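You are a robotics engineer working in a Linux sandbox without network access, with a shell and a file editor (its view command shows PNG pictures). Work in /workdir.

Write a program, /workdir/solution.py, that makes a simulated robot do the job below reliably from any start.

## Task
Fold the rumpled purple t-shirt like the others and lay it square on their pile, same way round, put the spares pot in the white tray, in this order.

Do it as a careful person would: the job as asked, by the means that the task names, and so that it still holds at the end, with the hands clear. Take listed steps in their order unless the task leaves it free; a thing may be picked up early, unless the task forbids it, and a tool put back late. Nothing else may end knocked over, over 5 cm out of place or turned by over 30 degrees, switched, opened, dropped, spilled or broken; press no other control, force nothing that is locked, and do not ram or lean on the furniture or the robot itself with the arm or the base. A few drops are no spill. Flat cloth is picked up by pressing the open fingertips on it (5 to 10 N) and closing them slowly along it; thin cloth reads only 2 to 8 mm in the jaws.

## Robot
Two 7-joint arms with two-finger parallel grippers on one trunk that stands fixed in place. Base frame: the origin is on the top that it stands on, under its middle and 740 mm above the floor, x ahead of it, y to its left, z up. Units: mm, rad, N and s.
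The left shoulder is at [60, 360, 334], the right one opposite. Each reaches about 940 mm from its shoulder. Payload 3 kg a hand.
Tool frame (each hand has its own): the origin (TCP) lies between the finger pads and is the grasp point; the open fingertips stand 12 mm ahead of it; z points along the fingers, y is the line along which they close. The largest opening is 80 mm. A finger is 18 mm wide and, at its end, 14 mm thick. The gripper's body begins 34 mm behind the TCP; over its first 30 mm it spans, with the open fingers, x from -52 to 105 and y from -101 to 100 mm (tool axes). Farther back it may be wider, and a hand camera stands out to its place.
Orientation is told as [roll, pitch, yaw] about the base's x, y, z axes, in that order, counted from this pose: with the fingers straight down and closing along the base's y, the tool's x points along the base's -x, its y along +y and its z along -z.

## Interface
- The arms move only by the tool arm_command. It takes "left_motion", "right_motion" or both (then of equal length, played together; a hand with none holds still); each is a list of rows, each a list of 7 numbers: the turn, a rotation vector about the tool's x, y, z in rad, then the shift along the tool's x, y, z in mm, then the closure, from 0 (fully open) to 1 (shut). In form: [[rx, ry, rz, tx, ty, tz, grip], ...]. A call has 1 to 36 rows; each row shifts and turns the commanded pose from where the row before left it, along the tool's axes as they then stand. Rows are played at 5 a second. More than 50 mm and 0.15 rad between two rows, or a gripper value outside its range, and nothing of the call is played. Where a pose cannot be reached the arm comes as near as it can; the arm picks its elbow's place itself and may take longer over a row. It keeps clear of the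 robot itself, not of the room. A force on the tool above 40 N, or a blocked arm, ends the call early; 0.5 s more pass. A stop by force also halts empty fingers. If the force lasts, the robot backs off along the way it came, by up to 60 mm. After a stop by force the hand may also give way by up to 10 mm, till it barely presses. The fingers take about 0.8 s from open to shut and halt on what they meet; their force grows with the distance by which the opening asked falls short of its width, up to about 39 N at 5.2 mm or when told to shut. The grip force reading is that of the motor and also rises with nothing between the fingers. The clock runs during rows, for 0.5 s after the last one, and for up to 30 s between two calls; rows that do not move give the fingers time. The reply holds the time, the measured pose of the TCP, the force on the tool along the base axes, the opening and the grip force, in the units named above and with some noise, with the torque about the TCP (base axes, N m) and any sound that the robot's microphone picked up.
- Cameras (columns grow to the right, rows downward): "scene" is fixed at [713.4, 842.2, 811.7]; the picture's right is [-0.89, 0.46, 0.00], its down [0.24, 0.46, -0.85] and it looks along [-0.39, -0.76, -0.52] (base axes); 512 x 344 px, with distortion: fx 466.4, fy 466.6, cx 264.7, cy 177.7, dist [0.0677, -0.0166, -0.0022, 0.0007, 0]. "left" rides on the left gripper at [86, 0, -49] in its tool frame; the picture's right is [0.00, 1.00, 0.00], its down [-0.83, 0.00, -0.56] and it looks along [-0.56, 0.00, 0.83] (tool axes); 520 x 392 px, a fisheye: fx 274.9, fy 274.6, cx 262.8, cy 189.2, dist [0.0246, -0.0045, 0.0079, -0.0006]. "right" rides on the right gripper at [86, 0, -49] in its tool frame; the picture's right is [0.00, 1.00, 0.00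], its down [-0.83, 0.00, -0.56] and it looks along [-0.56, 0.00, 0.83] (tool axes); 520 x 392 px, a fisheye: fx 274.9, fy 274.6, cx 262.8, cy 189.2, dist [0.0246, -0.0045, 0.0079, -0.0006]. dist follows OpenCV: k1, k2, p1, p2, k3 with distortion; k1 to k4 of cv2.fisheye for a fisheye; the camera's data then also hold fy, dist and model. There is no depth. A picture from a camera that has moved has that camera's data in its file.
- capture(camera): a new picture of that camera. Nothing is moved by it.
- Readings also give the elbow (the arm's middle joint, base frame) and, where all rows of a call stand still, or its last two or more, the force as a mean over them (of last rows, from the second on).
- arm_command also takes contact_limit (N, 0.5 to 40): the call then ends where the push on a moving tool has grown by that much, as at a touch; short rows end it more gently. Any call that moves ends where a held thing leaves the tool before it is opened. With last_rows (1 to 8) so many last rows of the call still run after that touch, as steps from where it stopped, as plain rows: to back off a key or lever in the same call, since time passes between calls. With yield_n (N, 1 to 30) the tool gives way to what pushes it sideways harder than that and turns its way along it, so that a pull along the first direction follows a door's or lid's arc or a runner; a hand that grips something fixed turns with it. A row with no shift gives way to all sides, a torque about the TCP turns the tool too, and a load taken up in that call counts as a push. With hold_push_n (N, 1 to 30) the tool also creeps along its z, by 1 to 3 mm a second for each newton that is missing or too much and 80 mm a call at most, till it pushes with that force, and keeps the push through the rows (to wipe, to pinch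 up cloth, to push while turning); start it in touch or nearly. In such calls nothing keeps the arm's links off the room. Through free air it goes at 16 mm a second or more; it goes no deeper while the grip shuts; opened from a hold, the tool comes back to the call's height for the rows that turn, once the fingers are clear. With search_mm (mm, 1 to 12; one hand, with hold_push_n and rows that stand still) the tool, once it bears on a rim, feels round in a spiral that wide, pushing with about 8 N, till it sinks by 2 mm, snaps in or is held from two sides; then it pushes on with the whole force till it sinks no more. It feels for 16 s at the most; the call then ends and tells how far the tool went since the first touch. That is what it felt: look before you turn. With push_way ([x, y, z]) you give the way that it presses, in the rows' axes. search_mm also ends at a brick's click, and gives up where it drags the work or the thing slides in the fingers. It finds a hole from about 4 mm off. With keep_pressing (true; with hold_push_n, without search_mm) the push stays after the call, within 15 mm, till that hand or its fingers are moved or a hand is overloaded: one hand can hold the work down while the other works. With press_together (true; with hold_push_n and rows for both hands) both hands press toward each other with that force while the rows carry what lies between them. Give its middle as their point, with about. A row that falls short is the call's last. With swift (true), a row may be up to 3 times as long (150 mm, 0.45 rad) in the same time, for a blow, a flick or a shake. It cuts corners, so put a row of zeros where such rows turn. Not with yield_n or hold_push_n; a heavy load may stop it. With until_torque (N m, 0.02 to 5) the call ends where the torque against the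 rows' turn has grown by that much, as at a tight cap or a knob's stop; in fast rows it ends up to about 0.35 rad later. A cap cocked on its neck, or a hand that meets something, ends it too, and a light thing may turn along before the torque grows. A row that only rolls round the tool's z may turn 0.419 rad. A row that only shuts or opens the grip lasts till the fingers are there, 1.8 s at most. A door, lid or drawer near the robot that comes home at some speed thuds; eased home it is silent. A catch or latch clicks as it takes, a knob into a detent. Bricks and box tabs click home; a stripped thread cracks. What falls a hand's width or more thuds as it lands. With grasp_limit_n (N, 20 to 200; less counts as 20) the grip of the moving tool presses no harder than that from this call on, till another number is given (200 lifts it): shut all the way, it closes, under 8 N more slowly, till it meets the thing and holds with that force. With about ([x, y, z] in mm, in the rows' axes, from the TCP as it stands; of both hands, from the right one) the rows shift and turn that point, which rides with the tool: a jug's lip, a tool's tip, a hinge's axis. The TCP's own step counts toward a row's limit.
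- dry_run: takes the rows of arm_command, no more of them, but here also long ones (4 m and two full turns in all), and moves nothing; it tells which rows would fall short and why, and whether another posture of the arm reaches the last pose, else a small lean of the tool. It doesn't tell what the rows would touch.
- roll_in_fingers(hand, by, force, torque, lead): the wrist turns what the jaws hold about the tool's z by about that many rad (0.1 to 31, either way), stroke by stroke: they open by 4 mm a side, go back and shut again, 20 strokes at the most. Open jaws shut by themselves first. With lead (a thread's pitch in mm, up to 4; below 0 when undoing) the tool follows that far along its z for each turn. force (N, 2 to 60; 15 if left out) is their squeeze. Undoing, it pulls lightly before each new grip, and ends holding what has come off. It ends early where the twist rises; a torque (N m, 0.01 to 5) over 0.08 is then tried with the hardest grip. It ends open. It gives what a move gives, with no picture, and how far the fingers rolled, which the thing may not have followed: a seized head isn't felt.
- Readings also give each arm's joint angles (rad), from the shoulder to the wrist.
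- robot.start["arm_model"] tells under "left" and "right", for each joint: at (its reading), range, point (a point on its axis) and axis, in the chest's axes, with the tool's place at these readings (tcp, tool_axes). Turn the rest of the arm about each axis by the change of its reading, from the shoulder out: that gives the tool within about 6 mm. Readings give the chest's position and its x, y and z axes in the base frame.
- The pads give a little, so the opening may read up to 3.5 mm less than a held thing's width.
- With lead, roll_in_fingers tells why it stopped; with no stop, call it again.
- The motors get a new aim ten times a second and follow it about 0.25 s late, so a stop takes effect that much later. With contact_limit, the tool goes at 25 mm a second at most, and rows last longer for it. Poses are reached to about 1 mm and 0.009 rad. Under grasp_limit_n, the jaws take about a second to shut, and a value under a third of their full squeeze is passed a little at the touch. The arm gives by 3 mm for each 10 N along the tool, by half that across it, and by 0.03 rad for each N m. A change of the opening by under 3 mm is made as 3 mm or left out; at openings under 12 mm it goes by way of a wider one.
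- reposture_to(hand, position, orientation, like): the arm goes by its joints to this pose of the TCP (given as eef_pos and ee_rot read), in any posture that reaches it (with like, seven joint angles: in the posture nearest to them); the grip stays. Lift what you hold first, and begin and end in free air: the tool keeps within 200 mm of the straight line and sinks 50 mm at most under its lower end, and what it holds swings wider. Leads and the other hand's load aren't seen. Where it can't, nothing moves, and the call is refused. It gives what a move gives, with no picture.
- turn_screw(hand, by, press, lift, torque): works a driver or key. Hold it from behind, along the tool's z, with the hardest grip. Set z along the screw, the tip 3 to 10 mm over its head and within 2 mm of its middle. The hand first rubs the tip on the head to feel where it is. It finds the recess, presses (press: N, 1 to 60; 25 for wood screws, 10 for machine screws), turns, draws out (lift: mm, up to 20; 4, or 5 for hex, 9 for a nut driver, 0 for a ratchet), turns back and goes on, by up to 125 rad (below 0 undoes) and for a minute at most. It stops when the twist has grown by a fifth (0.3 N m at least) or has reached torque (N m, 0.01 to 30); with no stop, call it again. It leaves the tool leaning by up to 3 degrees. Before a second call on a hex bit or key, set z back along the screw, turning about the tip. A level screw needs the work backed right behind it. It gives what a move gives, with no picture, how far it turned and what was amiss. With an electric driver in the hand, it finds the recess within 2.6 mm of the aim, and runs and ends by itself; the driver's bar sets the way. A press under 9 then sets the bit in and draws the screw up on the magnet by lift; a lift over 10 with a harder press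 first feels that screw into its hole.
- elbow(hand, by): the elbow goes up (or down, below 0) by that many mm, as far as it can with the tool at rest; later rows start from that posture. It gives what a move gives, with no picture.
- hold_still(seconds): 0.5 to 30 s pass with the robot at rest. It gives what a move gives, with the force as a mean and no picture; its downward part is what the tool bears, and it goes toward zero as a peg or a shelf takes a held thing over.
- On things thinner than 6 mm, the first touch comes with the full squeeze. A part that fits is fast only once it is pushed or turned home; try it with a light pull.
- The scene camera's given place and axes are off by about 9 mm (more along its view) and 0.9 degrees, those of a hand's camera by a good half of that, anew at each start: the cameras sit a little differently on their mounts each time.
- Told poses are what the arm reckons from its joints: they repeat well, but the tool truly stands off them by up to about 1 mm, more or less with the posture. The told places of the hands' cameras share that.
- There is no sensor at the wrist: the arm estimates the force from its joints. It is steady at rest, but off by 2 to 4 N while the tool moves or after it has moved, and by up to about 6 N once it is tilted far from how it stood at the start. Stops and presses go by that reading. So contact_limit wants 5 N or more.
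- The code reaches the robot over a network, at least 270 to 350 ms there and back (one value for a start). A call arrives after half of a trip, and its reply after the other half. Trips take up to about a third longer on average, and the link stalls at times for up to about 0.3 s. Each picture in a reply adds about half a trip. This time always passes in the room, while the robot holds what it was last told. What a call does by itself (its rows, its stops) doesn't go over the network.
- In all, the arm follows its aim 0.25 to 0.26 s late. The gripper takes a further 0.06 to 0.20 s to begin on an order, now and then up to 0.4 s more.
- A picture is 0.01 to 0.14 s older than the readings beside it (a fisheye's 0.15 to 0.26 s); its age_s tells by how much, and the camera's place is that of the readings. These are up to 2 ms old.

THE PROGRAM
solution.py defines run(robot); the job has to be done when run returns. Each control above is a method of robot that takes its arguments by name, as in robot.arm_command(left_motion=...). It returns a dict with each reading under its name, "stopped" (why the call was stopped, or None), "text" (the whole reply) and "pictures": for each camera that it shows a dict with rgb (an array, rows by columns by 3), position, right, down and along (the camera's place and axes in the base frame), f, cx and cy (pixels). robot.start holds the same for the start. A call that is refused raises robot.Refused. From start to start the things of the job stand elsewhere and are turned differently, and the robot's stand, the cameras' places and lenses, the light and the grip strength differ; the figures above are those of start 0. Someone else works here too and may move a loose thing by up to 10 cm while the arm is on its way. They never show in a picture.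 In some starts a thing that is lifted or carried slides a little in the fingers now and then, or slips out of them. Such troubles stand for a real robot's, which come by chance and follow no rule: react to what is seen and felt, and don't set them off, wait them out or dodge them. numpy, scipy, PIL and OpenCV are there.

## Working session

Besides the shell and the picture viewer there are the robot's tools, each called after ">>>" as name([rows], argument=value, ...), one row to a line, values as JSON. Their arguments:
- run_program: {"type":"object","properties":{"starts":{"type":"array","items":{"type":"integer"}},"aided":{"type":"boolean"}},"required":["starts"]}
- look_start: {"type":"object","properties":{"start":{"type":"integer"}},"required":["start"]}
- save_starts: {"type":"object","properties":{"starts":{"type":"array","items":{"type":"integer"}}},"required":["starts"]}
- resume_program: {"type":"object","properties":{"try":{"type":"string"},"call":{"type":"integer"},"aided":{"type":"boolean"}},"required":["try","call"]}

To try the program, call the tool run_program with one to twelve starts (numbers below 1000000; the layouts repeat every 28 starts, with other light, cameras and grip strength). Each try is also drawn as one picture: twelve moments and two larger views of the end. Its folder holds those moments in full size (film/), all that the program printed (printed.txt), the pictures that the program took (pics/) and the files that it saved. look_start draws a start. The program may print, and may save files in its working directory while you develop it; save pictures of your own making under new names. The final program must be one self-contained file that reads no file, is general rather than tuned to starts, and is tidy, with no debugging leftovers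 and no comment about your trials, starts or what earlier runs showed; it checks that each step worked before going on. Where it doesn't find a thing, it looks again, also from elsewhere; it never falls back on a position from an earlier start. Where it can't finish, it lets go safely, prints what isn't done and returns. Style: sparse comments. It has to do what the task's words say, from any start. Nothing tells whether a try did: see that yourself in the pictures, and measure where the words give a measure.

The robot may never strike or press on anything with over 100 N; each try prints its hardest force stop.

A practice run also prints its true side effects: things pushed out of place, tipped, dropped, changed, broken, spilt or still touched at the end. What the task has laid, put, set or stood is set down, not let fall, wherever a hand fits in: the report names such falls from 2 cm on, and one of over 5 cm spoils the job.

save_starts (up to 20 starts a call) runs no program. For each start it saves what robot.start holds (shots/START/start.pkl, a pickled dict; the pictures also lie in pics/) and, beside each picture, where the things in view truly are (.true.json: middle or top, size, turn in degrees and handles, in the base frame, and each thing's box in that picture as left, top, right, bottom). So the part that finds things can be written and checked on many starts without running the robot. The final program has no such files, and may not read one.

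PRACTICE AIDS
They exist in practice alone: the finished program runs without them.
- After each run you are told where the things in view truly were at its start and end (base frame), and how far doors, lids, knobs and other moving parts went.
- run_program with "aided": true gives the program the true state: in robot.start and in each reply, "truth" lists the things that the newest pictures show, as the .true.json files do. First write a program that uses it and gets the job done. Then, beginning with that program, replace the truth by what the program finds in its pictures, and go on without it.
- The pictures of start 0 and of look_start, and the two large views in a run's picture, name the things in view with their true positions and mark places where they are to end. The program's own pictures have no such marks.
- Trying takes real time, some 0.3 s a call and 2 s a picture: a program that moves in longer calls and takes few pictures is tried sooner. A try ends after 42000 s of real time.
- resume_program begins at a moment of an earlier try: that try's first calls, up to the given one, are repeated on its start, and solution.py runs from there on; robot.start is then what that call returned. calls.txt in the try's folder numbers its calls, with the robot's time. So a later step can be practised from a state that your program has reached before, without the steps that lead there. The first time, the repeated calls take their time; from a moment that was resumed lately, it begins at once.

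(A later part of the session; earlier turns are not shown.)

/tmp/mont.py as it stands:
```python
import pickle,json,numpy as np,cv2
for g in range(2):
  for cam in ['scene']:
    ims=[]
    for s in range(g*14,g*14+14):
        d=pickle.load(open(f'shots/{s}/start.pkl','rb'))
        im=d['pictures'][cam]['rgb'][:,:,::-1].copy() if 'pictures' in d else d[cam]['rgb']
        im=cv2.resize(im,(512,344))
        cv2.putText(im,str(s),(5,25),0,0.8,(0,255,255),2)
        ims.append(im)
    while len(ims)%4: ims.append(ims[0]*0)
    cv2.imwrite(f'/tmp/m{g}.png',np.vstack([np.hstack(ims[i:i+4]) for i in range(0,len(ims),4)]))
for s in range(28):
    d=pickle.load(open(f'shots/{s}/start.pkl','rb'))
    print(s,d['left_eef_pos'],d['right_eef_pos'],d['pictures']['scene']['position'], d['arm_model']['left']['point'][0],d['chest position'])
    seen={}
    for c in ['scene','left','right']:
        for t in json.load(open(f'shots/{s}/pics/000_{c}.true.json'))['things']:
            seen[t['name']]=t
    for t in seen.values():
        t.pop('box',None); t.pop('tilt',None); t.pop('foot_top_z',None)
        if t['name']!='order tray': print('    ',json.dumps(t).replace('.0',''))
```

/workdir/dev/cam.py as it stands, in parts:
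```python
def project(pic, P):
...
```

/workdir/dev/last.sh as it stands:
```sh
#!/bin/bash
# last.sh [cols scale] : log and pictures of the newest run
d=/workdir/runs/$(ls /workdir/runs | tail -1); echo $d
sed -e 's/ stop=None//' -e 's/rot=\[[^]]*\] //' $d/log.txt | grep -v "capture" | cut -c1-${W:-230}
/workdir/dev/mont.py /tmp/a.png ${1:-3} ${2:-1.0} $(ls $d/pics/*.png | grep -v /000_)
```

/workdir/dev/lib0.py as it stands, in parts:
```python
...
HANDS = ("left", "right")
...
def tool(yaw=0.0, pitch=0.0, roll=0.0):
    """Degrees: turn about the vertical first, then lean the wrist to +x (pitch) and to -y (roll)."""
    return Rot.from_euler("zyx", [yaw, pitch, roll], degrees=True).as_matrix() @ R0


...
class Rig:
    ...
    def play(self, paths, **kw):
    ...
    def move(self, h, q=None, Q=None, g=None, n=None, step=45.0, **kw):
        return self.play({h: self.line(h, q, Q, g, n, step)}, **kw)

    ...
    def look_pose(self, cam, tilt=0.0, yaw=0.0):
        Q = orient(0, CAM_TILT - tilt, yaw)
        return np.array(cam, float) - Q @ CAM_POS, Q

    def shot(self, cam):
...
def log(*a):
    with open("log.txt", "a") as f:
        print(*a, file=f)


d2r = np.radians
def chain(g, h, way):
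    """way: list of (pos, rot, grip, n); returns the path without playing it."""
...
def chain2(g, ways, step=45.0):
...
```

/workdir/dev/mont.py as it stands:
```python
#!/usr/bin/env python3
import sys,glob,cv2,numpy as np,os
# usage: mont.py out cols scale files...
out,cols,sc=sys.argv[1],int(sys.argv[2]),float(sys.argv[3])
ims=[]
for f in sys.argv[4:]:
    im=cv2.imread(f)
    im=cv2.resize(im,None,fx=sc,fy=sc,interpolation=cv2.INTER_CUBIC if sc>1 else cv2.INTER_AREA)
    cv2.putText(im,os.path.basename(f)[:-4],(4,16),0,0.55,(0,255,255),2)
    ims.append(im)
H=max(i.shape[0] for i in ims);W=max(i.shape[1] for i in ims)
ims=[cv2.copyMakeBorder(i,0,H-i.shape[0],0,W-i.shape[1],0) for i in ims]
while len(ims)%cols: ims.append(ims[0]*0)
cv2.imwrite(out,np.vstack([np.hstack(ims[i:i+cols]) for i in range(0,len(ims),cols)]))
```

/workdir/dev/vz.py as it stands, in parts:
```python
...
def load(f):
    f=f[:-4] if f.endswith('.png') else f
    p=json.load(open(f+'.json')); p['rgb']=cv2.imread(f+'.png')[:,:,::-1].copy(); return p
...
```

```bash
cd /workdir; W=200 dev/last.sh 3 1.0
```

```text
/workdir/runs/012_start3
  left n=21 t=43.8 real=58.5 pos=[411.1, 128.5, 14.3] F=[-1.9, 0.3, 11.5] w=48.3 q=[0.6, 0.4, 0.0, 2.6, -0.0, 0.1, -1.0] el=[230.0, 252.0, 591.0] off=2.2
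  left n=2 t=46.5 real=25.8 pos=[411.2, 128.0, 14.6] F=[-0.6, -0.8, 5.3] w=2.7 q=[0.6, 0.4, 0.0, 2.6, -0.0, 0.1, -1.0] el=[230.0, 253.0, 591.0] off=2.6
  left n=14 t=50.2 real=36.1 pos=[448.2, 304.6, 546.1] F=[1.1, -2.8, -1.7] w=2.7 q=[0.4, -0.1, -0.2, 1.6, 0.0, 2.2, -1.4] el=[102.0, 365.0, 658.0] off=2.1
  right n=14 t=50.2 real=36.1 pos=[448.9, -31.2, 471.5] F=[1.0, 0.1, -0.4] w=2.7 q=[0.3, 0.1, 0.3, 1.5, 0.3, 1.9, -0.9] el=[167.0, -303.0, 637.0] off=2.2
       [[428.0, -60.0, 223.0], [449.0, -48.0, 455.0], [445.0, 307.0, 540.0], [438.0, 234.0, 75.0]] neck [443.0, 350.0, 302.0] open 0.11 top 553.0
       [[441.0, -58.0, 223.0], [449.0, -48.0, 455.0], [445.0, 307.0, 540.0], [444.0, 228.0, 76.0]] neck [453.0, 349.0, 302.0] open 0.11 top 553.0
  left n=10 t=54.1 real=27.7 pos=[558.1, 304.8, 226.7] F=[1.0, -0.9, -1.1] w=2.7 q=[0.3, 0.3, -0.3, 1.9, 0.1, 1.5, -1.6] el=[228.0, 324.0, 612.0] off=1.9
  right n=10 t=54.1 real=27.7 pos=[560.0, -29.9, 150.4] F=[-1.1, 0.4, -0.8] w=2.7 q=[0.3, 0.7, 0.3, 1.6, 0.1, 1.4, -1.1] el=[300.0, -269.0, 537.0] off=0.4
       [[551.0, -59.0, -97.0], [560.0, -47.0, 135.0], [555.0, 307.0, 221.0], [538.0, 234.0, -244.0]] neck [556.0, 352.0, -17.0] open 0.12 top 234.0
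  left n=11 t=58.2 real=33.0 pos=[233.2, 304.7, 161.4] F=[-0.2, -1.2, -0.1] w=2.7 q=[-0.0, -0.5, 0.3, 3.0, 0.2, 1.2, -1.5] el=[-30.0, 339.0, 647.0] off=1.9
  right n=11 t=58.2 real=33.0 pos=[239.6, -29.8, 84.5] F=[0.7, -1.2, 1.2] w=2.7 q=[0.4, 0.2, 0.5, 2.6, 0.4, 0.7, -1.0] el=[172.0, -269.0, 627.0] off=0.7
       [[360.0, -89.0, 9.0], [240.0, -47.0, 69.0], [230.0, 306.0, 156.0], [488.0, 203.0, -81.0]] neck [339.0, 344.0, 2.0] open 0.64 top 169.0
  left n=12 t=61.9 real=34.4 pos=[383.1, 304.6, 25.0] F=[-0.1, -1.4, 0.6] w=2.7 q=[-0.1, 0.3, 0.2, 2.7, -0.0, 0.4, -1.4] el=[224.0, 355.0, 617.0] off=1.9
  right n=12 t=61.9 real=34.4 pos=[308.1, -29.1, 25.1] F=[1.5, 1.1, -0.7] w=2.7 q=[0.5, 0.4, 0.4, 2.5, 0.2, 0.4, -0.9] el=[217.0, -242.0, 594.0] off=0.9
       [[363.0, -89.0, 9.0], [311.0, -47.0, 11.0], [382.0, 307.0, 19.0], [480.0, 203.0, -83.0]] neck [342.0, 345.0, 2.0] open 0.58 top 41.0
  left n=18 t=67.3 real=21.8 pos=[422.7, 164.1, 331.2] F=[1.4, 0.7, -0.6] w=35.7 q=[-0.0, -0.1, 0.4, 2.1, 0.2, 1.7, 0.3] el=[116.0, 329.0, 654.0] off=1.5
  right n=18 t=67.3 real=21.8 pos=[449.0, -285.7, 299.9] F=[0.1, -0.1, 0.2] w=35.3 q=[0.1, -0.3, 0.1, 2.4, 0.1, 1.3, -1.4] el=[55.0, -356.0, 661.0] off=1.2
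       [[364.0, -89.0, 8.0], [319.0, -46.0, 11.0], [398.0, 301.0, 11.0], [481.0, 204.0, -83.0]] neck [341.0, 344.0, 2.0] open 0.59 top 42.0
       [[364.0, -89.0, 8.0], [319.0, -46.0, 11.0], [398.0, 301.0, 11.0], [481.0, 204.0, -83.0]] neck [341.0, 344.0, 2.0] open 0.59 top 42.0
```

View /tmp/a.png

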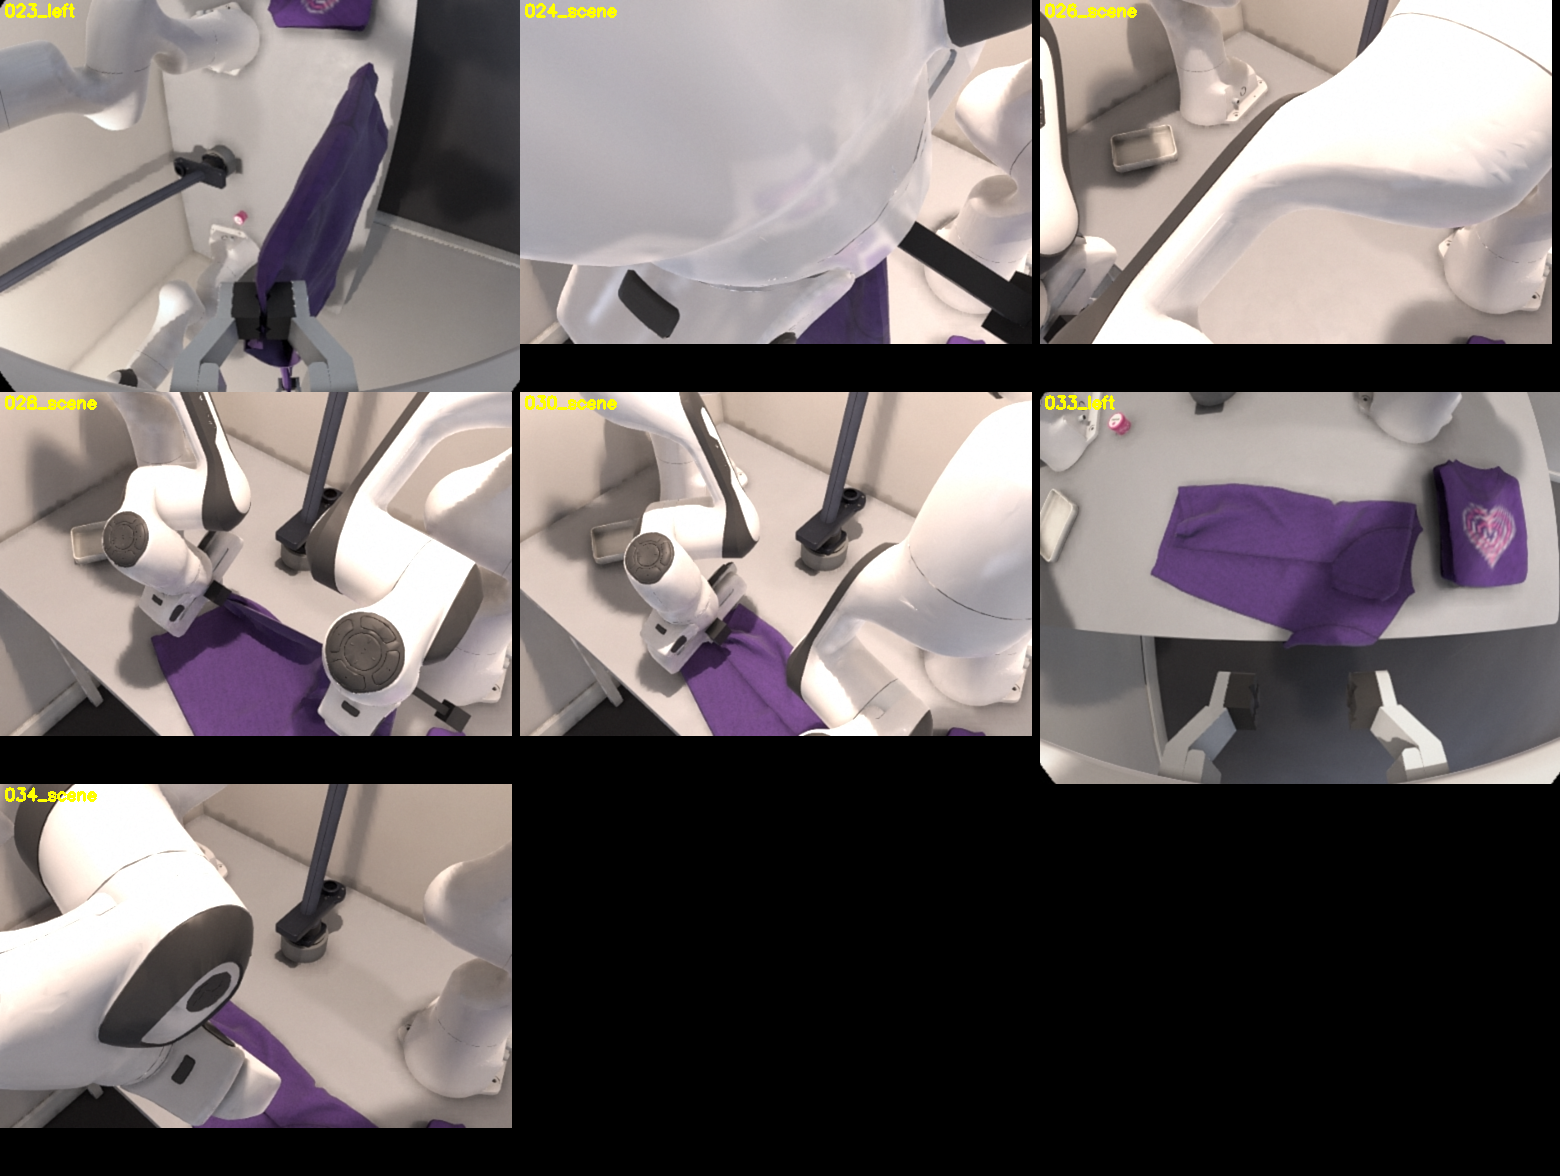

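```bash
cd /workdir; python3 dev/vz.py /tmp/a.png 1 5 120 560 -160 620 1.6 runs/012_start3/pics/033_left.png
```

```text
(no output)
```

View /tmp/a.png

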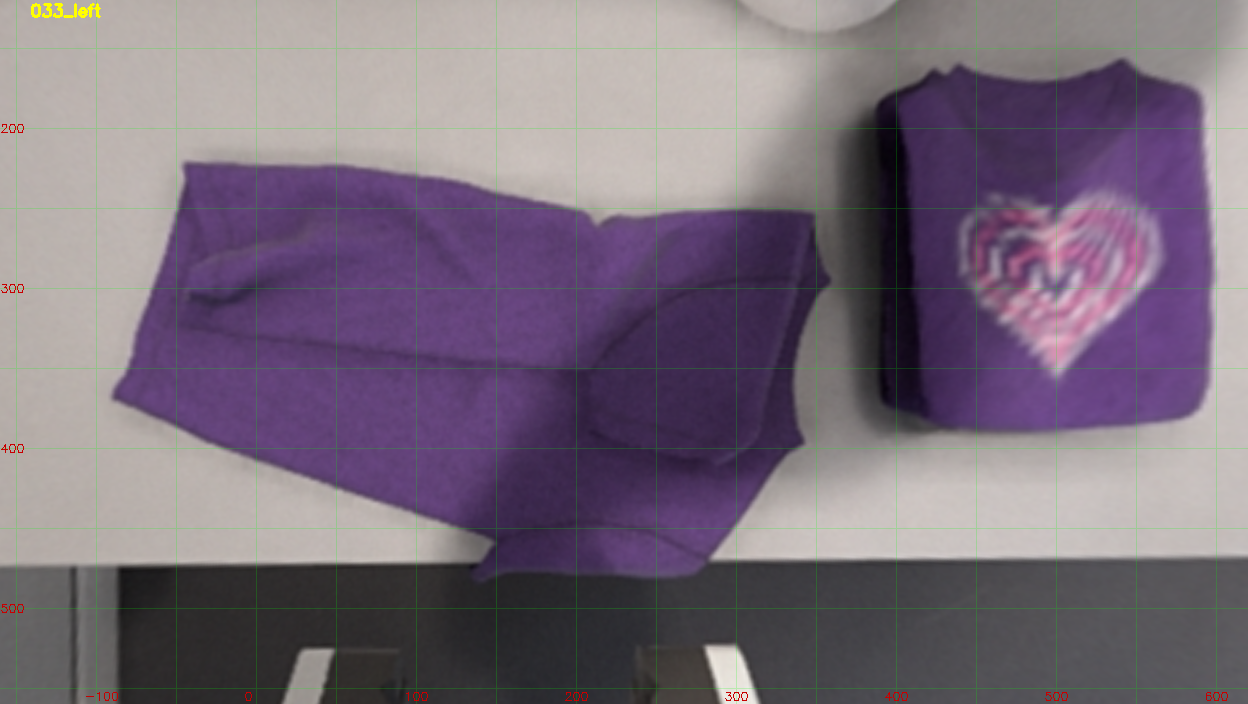

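```bash
cd /workdir; cat > /tmp/col.py <<'EOF'
import glob,cv2,numpy as np
fs=sorted(glob.glob('runs/006_*/pics/00[23]_*.png'))+['runs/012_start3/pics/033_left.png','runs/011_start3/pics/005_right.png','runs/011_start3/pics/008_right.png']
import matplotlib
EOF
cat > /tmp/col.py <<'EOF'
import glob,cv2,numpy as np
fs=sorted(glob.glob('runs/006_*/pics/00[23]_*.png'))+['runs/012_start3/pics/033_left.png','runs/011_start3/pics/005_right.png','runs/011_start3/pics/008_right.png']
ims=[]
for f in fs:
    im=cv2.GaussianBlur(cv2.imread(f).astype(np.float32),(0,0),0.8)+4
    b,g,r=np.moveaxis(np.log(im),2,0)
    u,v=b-g,r-g
    br=(im.mean(2)>90)&(im.max(2)<250)
    u0,v0=np.median(u[br]),np.median(v[br])
    u,v=u-u0,v-v0
    m=(u>0.3)&(v>0.15)
    print(f[5:],'white %.2f %.2f'%(u0,v0),'u',np.percentile(u[m],[5,50,95]).round(2),'v',np.percentile(v[m],[5,50,95]).round(2),'dark u,v',np.percentile(u[(im.mean(2)<70)&~m],[50,95]).round(2),np.percentile(v[(im.mean(2)<70)&~m],[50,95]).round(2))
    ims.append(cv2.resize(np.clip(np.minimum(u,v*1.6)*400,0,255).astype(np.uint8),None,fx=.5,fy=.5))
while len(ims)%5: ims.append(ims[0]*0)
cv2.imwrite('/tmp/a.png',np.vstack([np.hstack(ims[i:i+5]) for i in range(0,len(ims),5)]))
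EOF
python3 /tmp/col.py; cat runs/012_start3/calls.txt | tr '\n' ';'; python3 - <<'EOF'
import json,numpy as np
for n in range(28):
    T={t['name']:t for t in json.load(open(f'/workdir/shots/{n}/pics/000_scene.true.json'))['things']}
    s=T['purple t-shirt']; tr=T.get('white tray'); p=T.get('spares pot')
    o=''
    if tr:
        a=np.radians(tr['yaw']); c=np.array(tr['centre'][:2]); R=np.array([[np.cos(a),-np.sin(a)],[np.sin(a),np.cos(a)]])
        C=c+np.array([[65,50],[65,-50],[-65,50],[-65,-50]])@R.T; k=C[:,1].argmax()
        o=f"tray {c} top corner {C[k].round()}"
    print(n,'heap',s['centre'][:2],o,'pot',p and p['centre'][:2])
EOF
```

```text
006_start10/pics/002_left.png white -0.04 0.11 u [0.36 0.59 0.67] v [0.22 0.33 0.41] dark u,v [0.03 0.12] [0.02 0.04]
006_start10/pics/003_right.png white -0.00 0.08 u [0.39 0.56 0.61] v [0.22 0.31 0.36] dark u,v [0.03 0.12] [0.02 0.04]
006_start14/pics/002_left.png white -0.07 0.09 u [0.36 0.63 0.69] v [0.2  0.35 0.39] dark u,v [0.01 0.04] [0.   0.03]
006_start14/pics/003_right.png white -0.06 0.13 u [0.37 0.59 0.65] v [0.21 0.31 0.36] dark u,v [0.02 0.07] [0.   0.04]
006_start2/pics/002_left.png white -0.01 0.07 u [0.38 0.6  0.71] v [0.21 0.32 0.39] dark u,v [0.07 0.1 ] [-0.    0.03]
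006_start2/pics/003_right.png white -0.06 0.10 u [0.37 0.55 0.62] v [0.18 0.28 0.33] dark u,v [0.07 0.11] [-0.    0.03]
006_start21/pics/002_left.png white -0.05 0.10 u [0.37 0.58 0.67] v [0.23 0.33 0.4 ] dark u,v [0.04 0.13] [0.02 0.04]
006_start21/pics/003_right.png white -0.05 0.12 u [0.36 0.52 0.6 ] v [0.19 0.28 0.33] dark u,v [0.03 0.12] [0.02 0.05]
006_start23/pics/002_left.png white -0.03 0.05 u [0.37 0.59 0.69] v [0.22 0.33 0.4 ] dark u,v [0.02 0.11] [0.   0.03]
006_start23/pics/003_right.png white -0.07 0.08 u [0.39 0.54 0.59] v [0.2  0.29 0.34] dark u,v [0.02 0.11] [0.   0.04]
006_start24/pics/002_left.png white -0.06 0.08 u [0.36 0.62 0.7 ] v [0.2  0.36 0.41] dark u,v [0.01 0.04] [0.01 0.03]
006_start24/pics/003_right.png white -0.07 0.09 u [0.37 0.59 0.7 ] v [0.21 0.31 0.4 ] dark u,v [0.02 0.06] [0.   0.03]
006_start27/pics/002_left.png white -0.03 0.08 u [0.37 0.58 0.69] v [0.22 0.33 0.4 ] dark u,v [0.02 0.11] [-0.    0.03]
006_start27/pics/003_right.png white -0.08 0.10 u [0.39 0.56 0.61] v [0.21 0.3  0.34] dark u,v [0.03 0.12] [-0.    0.04]
006_start4/pics/002_left.png white -0.08 0.10 u [0.35 0.6  0.68] v [0.22 0.36 0.42] dark u,v [0.01 0.1 ] [0.   0.05]
006_start4/pics/003_right.png white -0.08 0.09 u [0.38 0.58 0.66] v [0.21 0.31 0.37] dark u,v [0.03 0.12] [-0.01  0.04]
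012_start3/pics/033_left.png white -0.02 0.04 u [0.46 0.59 0.66] v [0.24 0.32 0.37] dark u,v [0.07 0.12] [-0.01  0.03]
011_start3/pics/005_right.png white -0.07 0.11 u [0.4  0.59 0.66] v [0.2  0.3  0.37] dark u,v [0.04 0.22] [0.01 0.11]
011_start3/pics/008_right.png white -0.04 0.09 u [0.34 0.48 0.68] v [0.18 0.31 0.49] dark u,v [0.01 0.32] [0.06 0.22]
1 4.8 s arm_command;2 13.5 s arm_command;3 17.8 s arm_command;4 18.2 s capture;5 20.4 s arm_command;6 20.8 s capture;7 23.9 s arm_command;8 28.0 s arm_command;9 28.3 s capture;10 33.0 s arm_command;11 38.8 s arm_command;12 43.8 s arm_command;13 46.5 s arm_command;14 50.2 s arm_command;15 50.5 s capture;16 51.0 s capture;17 54.1 s arm_command;18 54.4 s capture;19 58.2 s arm_command;20 58.5 s capture;21 61.9 s arm_command;22 62.3 s capture;23 67.3 s arm_command;24 67.7 s capture;25 68.2 s capture;0 heap [244.0, 104.0] tray [ 315. -341.] top corner [ 327. -260.] pot [40.0, -150.0]
1 heap [212.0, 45.0] tray [ 295. -222.] top corner [ 340. -154.] pot [131.0, -145.0]
2 heap [313.0, 123.0] tray [ 277. -146.] top corner [323. -78.] pot [52.0, -177.0]
3 heap [279.0, 13.0] tray [ 256. -355.] top corner [ 227. -278.] pot [64.0, -194.0]
4 heap [252.0, -136.0] tray [ 132. -645.] top corner [ 121. -564.] pot [251.0, -412.0]
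5 heap [270.0, 14.0] tray [ 343. -257.] top corner [ 398. -196.] pot [168.0, -218.0]
6 heap [197.0, 118.0] tray [ 340. -311.] top corner [ 358. -231.] pot [201.0, -173.0]
7 heap [321.0, -172.0]  pot [137.0, -615.0]
8 heap [214.0, 146.0] tray [ 312. -290.] top corner [ 313. -208.] pot [166.0, -131.0]
9 heap [305.0, 34.0] tray [ 231. -282.] top corner [ 280. -216.] pot [95.0, -211.0]
10 heap [302.0, 28.0] tray [ 342. -178.] top corner [ 385. -108.] pot [104.0, -170.0]
11 heap [235.0, 48.0] tray [ 281. -292.] top corner [ 272. -211.] pot [147.0, -187.0]
12 heap [284.0, 91.0] tray [ 300. -258.] top corner [ 323. -179.] pot [48.0, -167.0]
13 heap [280.0, 43.0] tray [ 307. -194.] top corner [ 295. -113.] pot [120.0, -233.0]
14 heap [300.0, -230.0] tray [ 336. -552.] top corner [ 351. -471.] pot [153.0, -620.0]
15 heap [242.0, 20.0] tray [ 316. -244.] top corner [ 370. -183.] pot [168.0, -202.0]
16 heap [277.0, 143.0] tray [ 394. -273.] top corner [ 438. -204.] pot [86.0, -82.0]
17 heap [236.0, 117.0] tray [ 302. -216.] top corner [ 350. -149.] pot [139.0, -145.0]
18 heap [212.0, 24.0] tray [ 335. -316.] top corner [ 317. -236.] pot [118.0, -141.0]
19 heap [302.0, -194.0] tray [ 286. -548.] top corner [ 319. -473.] pot [112.0, -581.0]
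20 heap [286.0, 78.0]  pot [288.0, -369.0]
21 heap [277.0, 157.0] tray [ 321. -135.] top corner [325. -53.] pot [104.0, -213.0]
22 heap [266.0, -175.0] tray [ 228. -585.] top corner [ 202. -507.] pot [54.0, -631.0]
23 heap [216.0, 87.0] tray [ 189. -124.] top corner [132. -65.] pot [146.0, -230.0]
24 heap [278.0, -185.0] tray [ 289. -513.] top corner [ 264. -435.] pot [211.0, -659.0]
25 heap [225.0, 71.0] tray [ 289. -287.] top corner [ 311. -208.] pot [48.0, -115.0]
26 heap [224.0, 30.0] tray [ 268. -215.] top corner [ 267. -133.] pot [143.0, -218.0]
27 heap [306.0, 72.0] tray [ 205. -147.] top corner [167. -74.] pot [245.0, -368.0]
```

View /tmp/a.png

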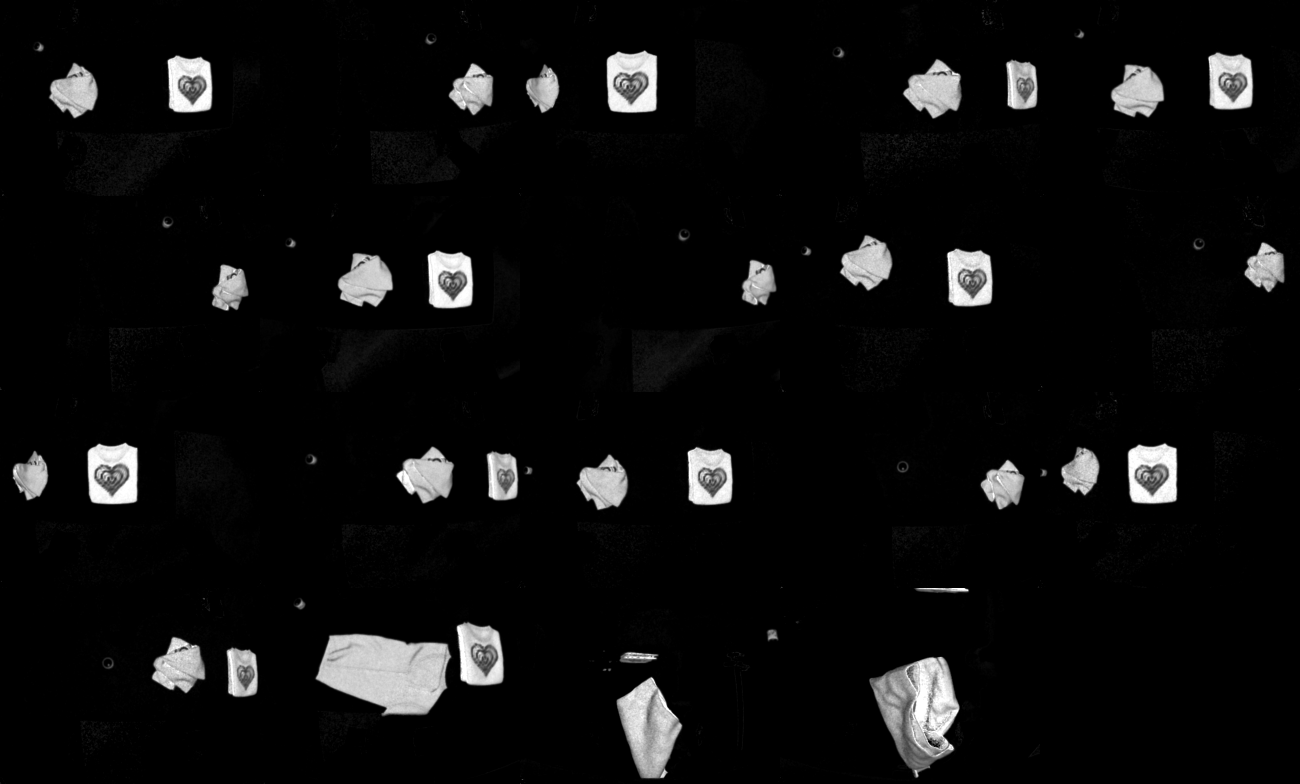

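```bash
cd /workdir/dev; cat > vis.py <<'EOF'


GRID_X, GRID_Y = np.arange(-60.0, 640.0), np.arange(-860.0, 740.0)


def tints(pic):
    """Blue and red against green (log ratios), with the light's colour taken out."""
    im = cv2.GaussianBlur(np.asarray(pic["rgb"], np.float32), (0, 0), 0.7) + 4
    r, g, b = np.moveaxis(np.log(im), 2, 0)
    u, v = b - g, r - g
    pale = (im.mean(2) > 80) & (im.max(2) < 250) & (np.abs(u) < 0.25) & (np.abs(v) < 0.3)
    if pale.sum() > 500:
        u, v = u - np.median(u[pale]), v - np.median(v[pale])
    return u, v


def purple(pic):
    u, v = tints(pic)
    return np.minimum(u, 1.8 * v)


def from_above(pic, image, z):
    X, Y = np.meshgrid(GRID_X, GRID_Y, indexing="ij")
    uv = project(pic, np.stack([X, Y, np.full_like(X, z)], -1)).astype(np.float32)
    return cv2.remap(image, uv[..., 0], uv[..., 1], cv2.INTER_LINEAR)


def outline(mask):
    """Outline of the largest patch of a mask on the table grid, as x, y."""
    cs = cv2.findContours(mask.astype(np.uint8), cv2.RETR_EXTERNAL, cv2.CHAIN_APPROX_NONE)[0]
    c = max(cs, key=cv2.contourArea)[:, 0]
    return np.stack([GRID_X[c[:, 1]], GRID_Y[c[:, 0]]], 1)


def cloth_outline(pic, y_max, z=4.0):
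    return outline((from_above(pic, purple(pic), z) > 0.24) & (GRID_Y < y_max))


def farthest(pts, d):
    return pts[np.argmax(pts @ np.asarray(d, float))]


def unit(v):
    return np.asarray(v, float) / np.linalg.norm(v)
EOF
cat > e9.py <<'EOF'


def side(az, lean):
    return Rot.from_euler("z", az, degrees=True).as_matrix() @ tool(90, 0, lean)


def down(p, z=12.3):
    return [([*p, 40],), ([*p, 21], None, None, 2), ([*p, z], None, None, 3)]


def pinch(g, goals, z=12.3):
    ways = [{h: ([*p, 40],) for h, p in goals.items()}, {**{h: ([*p, 21],) for h, p in goals.items()}, "n": 2}, {**{h: ([*p, z],) for h, p in goals.items()}, "n": 3}, {**{h: (None, None, 1.0) for h in goals}, "n": 4}]
    paths = chain2(g, ways)
    g.play({h: paths[h] for h in goals})


def stage1(g, robot):
    t = [x for x in robot.start["truth"] if x["name"] == "purple t-shirt"][0]
    c, s = np.array(t["centre"][:2]), np.array(t["own_corners"][3][:2])
    a = np.arctan2(*(s - c)[::-1]) - np.arctan2(-123, 4)
    p = s + np.array([[np.cos(a), -np.sin(a)], [np.sin(a), np.cos(a)]]) @ [10, 7]
    B = c[1] < -60
    if g.cmd["right"][0][0] < 250:
        g.move("right", [400, -680, 350], tool(0, 10))
    g.play(chain2(g, [{"right": ([540, -420, 320], tool(20, 15))}, {"right": ([560, -330, 280], tool(90, 20, 30)), "left": ([*p, 120], tool(-90 + np.degrees(a)), 0.4)}]))
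    pinch(g, {"left": p})
    g.play(chain2(g, [{"left": ([*p, 150],)}, {"left": ([390, 40, 660], tool(-90, 0, -30)), "right": ([520, -230, 210], side(25, 56))}]))
    g.shot("right")
    p = np.array(g.truth["own_corners"][1]) + [0, 0, 16]
    g.move("right", p + [0, -90, 0], tool(90, 0, 90))
    g.shot("right")
    p = np.array(g.truth["own_corners"][1]) + [0, 0, 16]
    g.play({"right": chain(g, "right", [(p, None, None, 3), (None, None, 1.0, 2)])})
    D = np.linalg.norm(g.cmd["left"][0] - g.cmd["right"][0]) - 8
    ways = []
    m0 = (g.cmd["left"][0] + g.cmd["right"][0]) / 2
    yr = -140 if B else -100
    A = d2r(75)
    m1 = np.array([430, yr + D / 2 * np.sin(A), 330 + D / 2 * np.cos(A)])
    for s in np.linspace(0, 1, 5)[1:]:
        m = m0 + (m1 - m0) * s
        e = np.array([0, np.sin(A * s), np.cos(A * s)]) * D / 2
        ways.append({"left": (m + e, tool(-90, 30 * s, -30 * (1 - s))), "right": (m - e, tool(90, 30 * s, 90 * (1 - s)))})
    g.play(chain2(g, ways))
    sh = lambda h, d: g.cmd[h][0] + d
    g.play(chain2(g, [{h: (sh(h, [0, 0, -60]),) for h in HANDS}, {h: (sh(h, [-150, 0, -190]),) for h in HANDS},
                      {"right": ([220, yr, 80], tool(90, 25)), "left": ([230, yr + 220, 130], tool(-90, 30))}], step=40))
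    g.play({"left": chain(g, "left", [(None, None, 0.4, 1), (sh("left", [60, 0, 100]),), g.look_pose([370, yr + 190, 420]) + (0.4,)])})
    g.shot("left")
    q = np.array(g.truth["own_corners"][2])[:2]
    q = q + 12 * unit(np.array(g.truth["centre"])[:2] - q)
    g.move("left", [*q, 100], tool(-90))
    pinch(g, {"left": q})
    return q, B


def run(robot):
    g = Rig(robot)
    k = VAR[int(round([x for x in robot.start["truth"] if x["name"] == "purple t-shirt"][0]["centre"][0]))]
    log("variant", k)
    q, B = stage1(g, robot)
    ymax = 385
    yl = 305; yr = yl - 322
    def both(xl, zl, xr, zr, tl=30, tr=20):
        return {"left": ([xl, yl, zl], tool(-90, tl)), "right": ([xr, yr, zr], tool(90, tr))}
    xr = k["xr"]
    g.play(chain2(g, [{"left": ([*q, 120],)}, both(450, 560, 450, 453), both(560, 540, 570, 433), both(560, 227, 575, 120)]))
    g.play(chain2(g, [both(242, 227, xr, 120), both(238, 135, xr - 45, 32, 30, 15)], step=35))
    g.shot("scene")
    f = k["flap"]
    g.play(chain2(g, [both(290, 125, xr - 40 + f * 0.4, 34, 25, 15), both(345, 80, xr - 40 + f * 0.8, 30, 25, 15), both(380, 27, xr - 40 + f, 22, 15, 15)], step=25))
    look = g.look_pose([360, 165, 430])
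    g.play(chain2(g, [{"left": (None, None, 0.6), "right": (None, None, 0.6), "n": 2}, {h: (g.cmd[h][0] + [10, 0, 90],) for h in HANDS},
                      {"left": look + (0.4,), "right": ([450, -250, 250], tool(90, 10), 0.4)}]))
    o = cloth_outline(g.shot("left"), ymax)
    # haul the sleeve in
    s = farthest(o[np.abs(o[:, 0] - 452) < 1], [0, 1]) - [0, 8]
    over = -g.truth["own_corners"][3][2] + 20
    log("shoulder", s, "over", over)
    g.move("left", [*s, 90], tool(k["yaw"]))
    pinch(g, {"left": s})
    e = s - [over + 45, 0]
    g.play({"left": chain(g, "left", [([*(s - [15, 0]), 55],), ([*e, 45], tool(k["yaw"], 15)), ([*e, 30],), (None, None, 0.6, 2), ([*e, 120],), look + (0.4,)])})
    o = cloth_outline(g.shot("left"), ymax)
    T = g.truth
    tip, hem, neck = (np.array(v[:2]) for v in (T["own_corners"][3], T["own_corners"][0], T["neck"]))
    log("tip", tip, "hem", hem)
    g.play(chain2(g, [{"left": ([*(tip - [12, 6]), 90], tool(-90)), "right": ([*(hem + [-8, 12]), 90], tool(90))}]))


VAR = {279: dict(xr=262, flap=35, yaw=0), 244: dict(xr=262, flap=50, yaw=0), 270: dict(xr=290, flap=35, yaw=0), 197: dict(xr=290, flap=50, yaw=-30), 214: dict(xr=310, flap=35, yaw=-30), 305: dict(xr=275, flap=42, yaw=-30)}
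EOF
cat lib0.py cam.py vis.py e9.py > ../solution.py
```

```text
(no output)
```

>>> run_program(starts=[0,3,5,6,8,9], aided=true)

```text
start 0: the program ran to its end; ended at 95 s after 24 calls; force stops 0; side effects: none; picture: runs/013_start0/film.png
truly, at the start (base frame, mm): purple t-shirt middle [244.0, 104.0, 22.0], its own corners (two of the hem, then the upper outer ends) [[299.0, 110.0, 3.0], [238.0, 100.0, 2.0], [232.0, 173.0, 1.0], [248.0, -19.0, 2.0]], the middle of its top edge [189.0, 86.0, 2.0], 22% lying open; spares pot middle [40.0, -150.0, 17.0], turned 95.0 degrees; order tray top [315.0, -341.0, 4.0], turned -136.0 degrees; white tray middle [315.0, -341.0, 11.0], turned -136.0 degrees
truly, at the end (base frame, mm): purple t-shirt middle [307.0, 209.0, 8.0], its own corners (two of the hem, then the upper outer ends) [[473.0, 14.0, 1.0], [316.0, -15.0, 9.0], [278.0, 292.0, 18.0], [418.0, 365.0, 3.0]], the middle of its top edge [250.0, 379.0, 13.0], 57% lying open; spares pot middle [40.0, -150.0, 17.0], turned 95.0 degrees; order tray top [315.0, -341.0, 4.0], turned -136.0 degrees; folded purple t-shirt middle [275.0, 485.0, 31.0], turned 91.0 degrees; folded purple t-shirt middle [265.0, 481.0, 10.0], turned 89.0 degrees; white tray middle [315.0, -341.0, 11.0], turned -136.0 degrees

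start 3: the program crashed; ended at 89 s after 22 calls; force stops 0; side effects: none; picture: runs/013_start3/film.png
truly, at the start (base frame, mm): purple t-shirt middle [279.0, 13.0, 22.0], its own corners (two of the hem, then the upper outer ends) [[334.0, 13.0, 3.0], [273.0, 9.0, 2.0], [275.0, 83.0, 1.0], [270.0, -110.0, 2.0]], the middle of its top edge [222.0, 0.0, 2.0], 22% lying open; spares pot middle [64.0, -194.0, 17.0], turned -101.0 degrees; order tray top [256.0, -355.0, 4.0], turned 148.0 degrees; white tray middle [256.0, -355.0, 11.0], turned 148.0 degrees
truly, at the end (base frame, mm): purple t-shirt middle [299.0, 203.0, 8.0], its own corners (two of the hem, then the upper outer ends) [[471.0, 11.0, 10.0], [298.0, -25.0, 17.0], [280.0, 315.0, 14.0], [408.0, 364.0, 7.0]], the middle of its top edge [240.0, 380.0, 10.0], 59% lying open; spares pot middle [64.0, -194.0, 17.0], turned -101.0 degrees; order tray top [256.0, -355.0, 4.0], turned 148.0 degrees; folded purple t-shirt middle [275.0, 485.0, 31.0], turned 91.0 degrees; folded purple t-shirt middle [265.0, 481.0, 10.0], turned 89.0 degrees; white tray middle [256.0, -355.0, 11.0], turned 148.0 degrees
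Traceback (most recent call last):
  File "solution.py", line 300, in run
    g.play({"left": chain(g, "left", [([*(s - [15, 0]), 55],), ([*e, 45], tool(k["yaw"], 15)), ([*e, 30],), (None, None, 0.6, 2), ([*e, 120],), look + (0.4,)])})
    ~~~~~~^^^^^^^^^^^^^^^^^^^^^^^^^^^^^^^^^^^^^^^^^^^^^^^^^^^^^^^^^^^^^^^^^^^^^^^^^^^^^^^^^^^^^^^^^^^^^^^^^^^^^^^^^^^^^^^^^^^^^^^^^^^^^^^^^^^^^^^^^^^^^^^^^^^^^^^
  File "solution.py", line 71, in play
    raise RuntimeError(str(r["stopped"]) + r["text"][-400:])
RuntimeError: Nonerot: [0.18, -0.002, 1.573]
right_force: [-0.1, 0.5, -0.4]
right_torque: [0.07, 0.05, 0.26]
right_width: 47.5
right_finger_force: 0.1
right_joint angles: [0.072, -0.225, 0.185, 2.513, 0.101, 1.028, -1.386]
right_elbow: [67.1, -343.9, 660.0]
left joints allow a turn about the tool's z of: [2.967, 0.0]
chest position: [-0.3, -0.0, 333.9]
chest axes: [[1.0, 0.0, 0.0], [0.0, 1.0, 0.0], [0.0, 0.0, 1.0]]

start 5: the program crashed; ended at 86 s after 22 calls; force stops 0; side effects: none; picture: runs/013_start5/film.png
truly, at the start (base frame, mm): purple t-shirt middle [270.0, 14.0, 22.0], its own corners (two of the hem, then the upper outer ends) [[309.0, 54.0, 3.0], [268.0, 7.0, 2.0], [217.0, 60.0, 1.0], [352.0, -78.0, 1.0]], the middle of its top edge [239.0, -35.0, 2.0], 22% lying open; spares pot middle [168.0, -218.0, 17.0], turned 78.0 degrees; order tray top [343.0, -257.0, 4.0], turned 10.0 degrees; white tray middle [343.0, -257.0, 11.0], turned 10.0 degrees
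truly, at the end (base frame, mm): purple t-shirt middle [311.0, 222.0, 8.0], its own corners (two of the hem, then the upper outer ends) [[494.0, 74.0, -30.0], [340.0, -2.0, 10.0], [284.0, 318.0, 24.0], [402.0, 400.0, 3.0]], the middle of its top edge [243.0, 373.0, 19.0], 58% lying open; spares pot middle [168.0, -218.0, 17.0], turned 78.0 degrees; order tray top [343.0, -257.0, 4.0], turned 10.0 degrees; folded purple t-shirt middle [275.0, 491.0, 31.0], turned 91.0 degrees; folded purple t-shirt middle [265.0, 487.0, 10.0], turned 89.0 degrees; white tray middle [343.0, -257.0, 11.0], turned 10.0 degrees
Traceback (most recent call last):
  File "solution.py", line 300, in run
    g.play({"left": chain(g, "left", [([*(s - [15, 0]), 55],), ([*e, 45], tool(k["yaw"], 15)), ([*e, 30],), (None, None, 0.6, 2), ([*e, 120],), look + (0.4,)])})
    ~~~~~~^^^^^^^^^^^^^^^^^^^^^^^^^^^^^^^^^^^^^^^^^^^^^^^^^^^^^^^^^^^^^^^^^^^^^^^^^^^^^^^^^^^^^^^^^^^^^^^^^^^^^^^^^^^^^^^^^^^^^^^^^^^^^^^^^^^^^^^^^^^^^^^^^^^^^^^
  File "solution.py", line 71, in play
    raise RuntimeError(str(r["stopped"]) + r["text"][-400:])
RuntimeError: None_rot: [0.173, 0.002, 1.576]
right_force: [-1.0, -1.8, -0.7]
right_torque: [0.16, 0.01, 0.05]
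right_width: 48.7
right_finger_force: 0.1
right_joint angles: [0.042, -0.23, 0.215, 2.517, 0.103, 1.023, -1.389]
right_elbow: [65.1, -342.1, 659.9]
left joints allow a turn about the tool's z of: [2.793, 0.0]
chest position: [-0.1, 0.0, 333.9]
chest axes: [[1.0, 0.0, 0.0], [0.0, 1.0, 0.0], [0.0, 0.0, 1.0]]

start 6: the program crashed; ended at 95 s after 22 calls; force stops 0; side effects: none; picture: runs/013_start6/film.png
truly, at the start (base frame, mm): purple t-shirt middle [197.0, 118.0, 22.0], its own corners (two of the hem, then the upper outer ends) [[252.0, 131.0, 3.0], [192.0, 114.0, 2.0], [178.0, 186.0, 1.0], [217.0, -3.0, 1.0]], the middle of its top edge [145.0, 93.0, 2.0], 22% lying open; spares pot middle [201.0, -173.0, 17.0], turned 126.0 degrees; order tray top [340.0, -311.0, 4.0], turned -65.0 degrees; white tray middle [340.0, -311.0, 11.0], turned -65.0 degrees
truly, at the end (base frame, mm): purple t-shirt middle [325.0, 227.0, 7.0], its own corners (two of the hem, then the upper outer ends) [[493.0, 66.0, -43.0], [360.0, -2.0, 15.0], [276.0, 303.0, 24.0], [413.0, 404.0, 3.0]], the middle of its top edge [267.0, 389.0, 13.0], 57% lying open; spares pot middle [201.0, -173.0, 17.0], turned 126.0 degrees; order tray top [340.0, -311.0, 4.0], turned -65.0 degrees; folded purple t-shirt middle [276.0, 490.0, 31.0], turned 92.0 degrees; folded purple t-shirt middle [266.0, 485.0, 10.0], turned 89.0 degrees; white tray middle [340.0, -311.0, 11.0], turned -65.0 degrees
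Traceback (most recent call last):
  File "solution.py", line 300, in run
    g.play({"left": chain(g, "left", [([*(s - [15, 0]), 55],), ([*e, 45], tool(k["yaw"], 15)), ([*e, 30],), (None, None, 0.6, 2), ([*e, 120],), look + (0.4,)])})
    ~~~~~~^^^^^^^^^^^^^^^^^^^^^^^^^^^^^^^^^^^^^^^^^^^^^^^^^^^^^^^^^^^^^^^^^^^^^^^^^^^^^^^^^^^^^^^^^^^^^^^^^^^^^^^^^^^^^^^^^^^^^^^^^^^^^^^^^^^^^^^^^^^^^^^^^^^^^^^
  File "solution.py", line 71, in play
    raise RuntimeError(str(r["stopped"]) + r["text"][-400:])
RuntimeError: Noneot: [0.174, -0.002, 1.573]
right_force: [-2.1, 0.3, 0.8]
right_torque: [-0.07, -0.07, 0.11]
right_width: 48.8
right_finger_force: 0.0
right_joint angles: [0.056, -0.227, 0.197, 2.515, 0.103, 1.023, -1.389]
right_elbow: [66.8, -343.1, 660.1]
left joints allow a turn about the tool's z of: [2.269, 0.0]
chest position: [0.2, -0.1, 333.8]
chest axes: [[1.0, 0.0, 0.0], [0.0, 1.0, 0.0], [0.0, 0.0, 1.0]]

start 8: the program crashed; ended at 93 s after 22 calls; force stops 0; side effects: none; picture: runs/013_start8/film.png
truly, at the start (base frame, mm): purple t-shirt middle [214.0, 146.0, 22.0], its own corners (two of the hem, then the upper outer ends) [[255.0, 184.0, 3.0], [212.0, 139.0, 2.0], [164.0, 195.0, 1.0], [291.0, 50.0, 2.0]], the middle of its top edge [181.0, 99.0, 2.0], 22% lying open; spares pot middle [166.0, -131.0, 17.0], turned 176.0 degrees; order tray top [312.0, -290.0, 4.0], turned 127.0 degrees; white tray middle [312.0, -290.0, 11.0], turned 127.0 degrees
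truly, at the end (base frame, mm): purple t-shirt middle [331.0, 243.0, 7.0], its own corners (two of the hem, then the upper outer ends) [[497.0, 126.0, -74.0], [385.0, 15.0, 11.0], [262.0, 316.0, 22.0], [403.0, 425.0, 11.0]], the middle of its top edge [263.0, 395.0, 6.0], 56% lying open; spares pot middle [166.0, -131.0, 17.0], turned 176.0 degrees; order tray top [312.0, -290.0, 4.0], turned 127.0 degrees; folded purple t-shirt middle [267.0, 491.0, 10.0], turned 90.0 degrees; folded purple t-shirt middle [277.0, 496.0, 31.0], turned 92.0 degrees; white tray middle [312.0, -290.0, 11.0], turned 127.0 degrees
Traceback (most recent call last):
  File "solution.py", line 300, in run
    g.play({"left": chain(g, "left", [([*(s - [15, 0]), 55],), ([*e, 45], tool(k["yaw"], 15)), ([*e, 30],), (None, None, 0.6, 2), ([*e, 120],), look + (0.4,)])})
    ~~~~~~^^^^^^^^^^^^^^^^^^^^^^^^^^^^^^^^^^^^^^^^^^^^^^^^^^^^^^^^^^^^^^^^^^^^^^^^^^^^^^^^^^^^^^^^^^^^^^^^^^^^^^^^^^^^^^^^^^^^^^^^^^^^^^^^^^^^^^^^^^^^^^^^^^^^^^^
  File "solution.py", line 71, in play
    raise RuntimeError(str(r["stopped"]) + r["text"][-400:])
RuntimeError: None [0.177, -0.001, 1.573]
right_force: [-0.7, 0.8, -1.1]
right_torque: [-0.09, 0.13, 0.23]
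right_width: 48.3
right_finger_force: 0.0
right_joint angles: [0.023, -0.229, 0.232, 2.515, 0.113, 1.025, -1.395]
right_elbow: [66.2, -341.0, 659.8]
left joints allow a turn about the tool's z of: [2.094, -0.873]
chest position: [0.0, -0.1, 333.9]
chest axes: [[1.0, 0.0, 0.0], [0.0, 1.0, 0.0], [0.0, 0.0, 1.0]]

start 9: the program ran to its end; ended at 90 s after 24 calls; force stops 0; side effects: none; picture: runs/013_start9/film.png
truly, at the start (base frame, mm): purple t-shirt middle [305.0, 34.0, 22.0], its own corners (two of the hem, then the upper outer ends) [[354.0, 60.0, 3.0], [301.0, 28.0, 2.0], [269.0, 95.0, 1.0], [354.0, -79.0, 2.0]], the middle of its top edge [261.0, -3.0, 2.0], 22% lying open; spares pot middle [95.0, -211.0, 17.0], turned -94.0 degrees; order tray top [231.0, -282.0, 4.0], turned 91.0 degrees; white tray middle [231.0, -282.0, 11.0], turned 91.0 degrees
truly, at the end (base frame, mm): purple t-shirt middle [322.0, 217.0, 10.0], its own corners (two of the hem, then the upper outer ends) [[472.0, 18.0, 7.0], [285.0, -7.0, 7.0], [296.0, 315.0, 10.0], [430.0, 358.0, 4.0]], the middle of its top edge [329.0, 389.0, 9.0], 51% lying open; spares pot middle [95.0, -211.0, 17.0], turned -94.0 degrees; order tray top [231.0, -282.0, 4.0], turned 91.0 degrees; folded purple t-shirt middle [276.0, 487.0, 31.0], turned 92.0 degrees; folded purple t-shirt middle [265.0, 482.0, 10.0], turned 90.0 degrees; white tray middle [231.0, -282.0, 11.0], turned 91.0 degrees
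```

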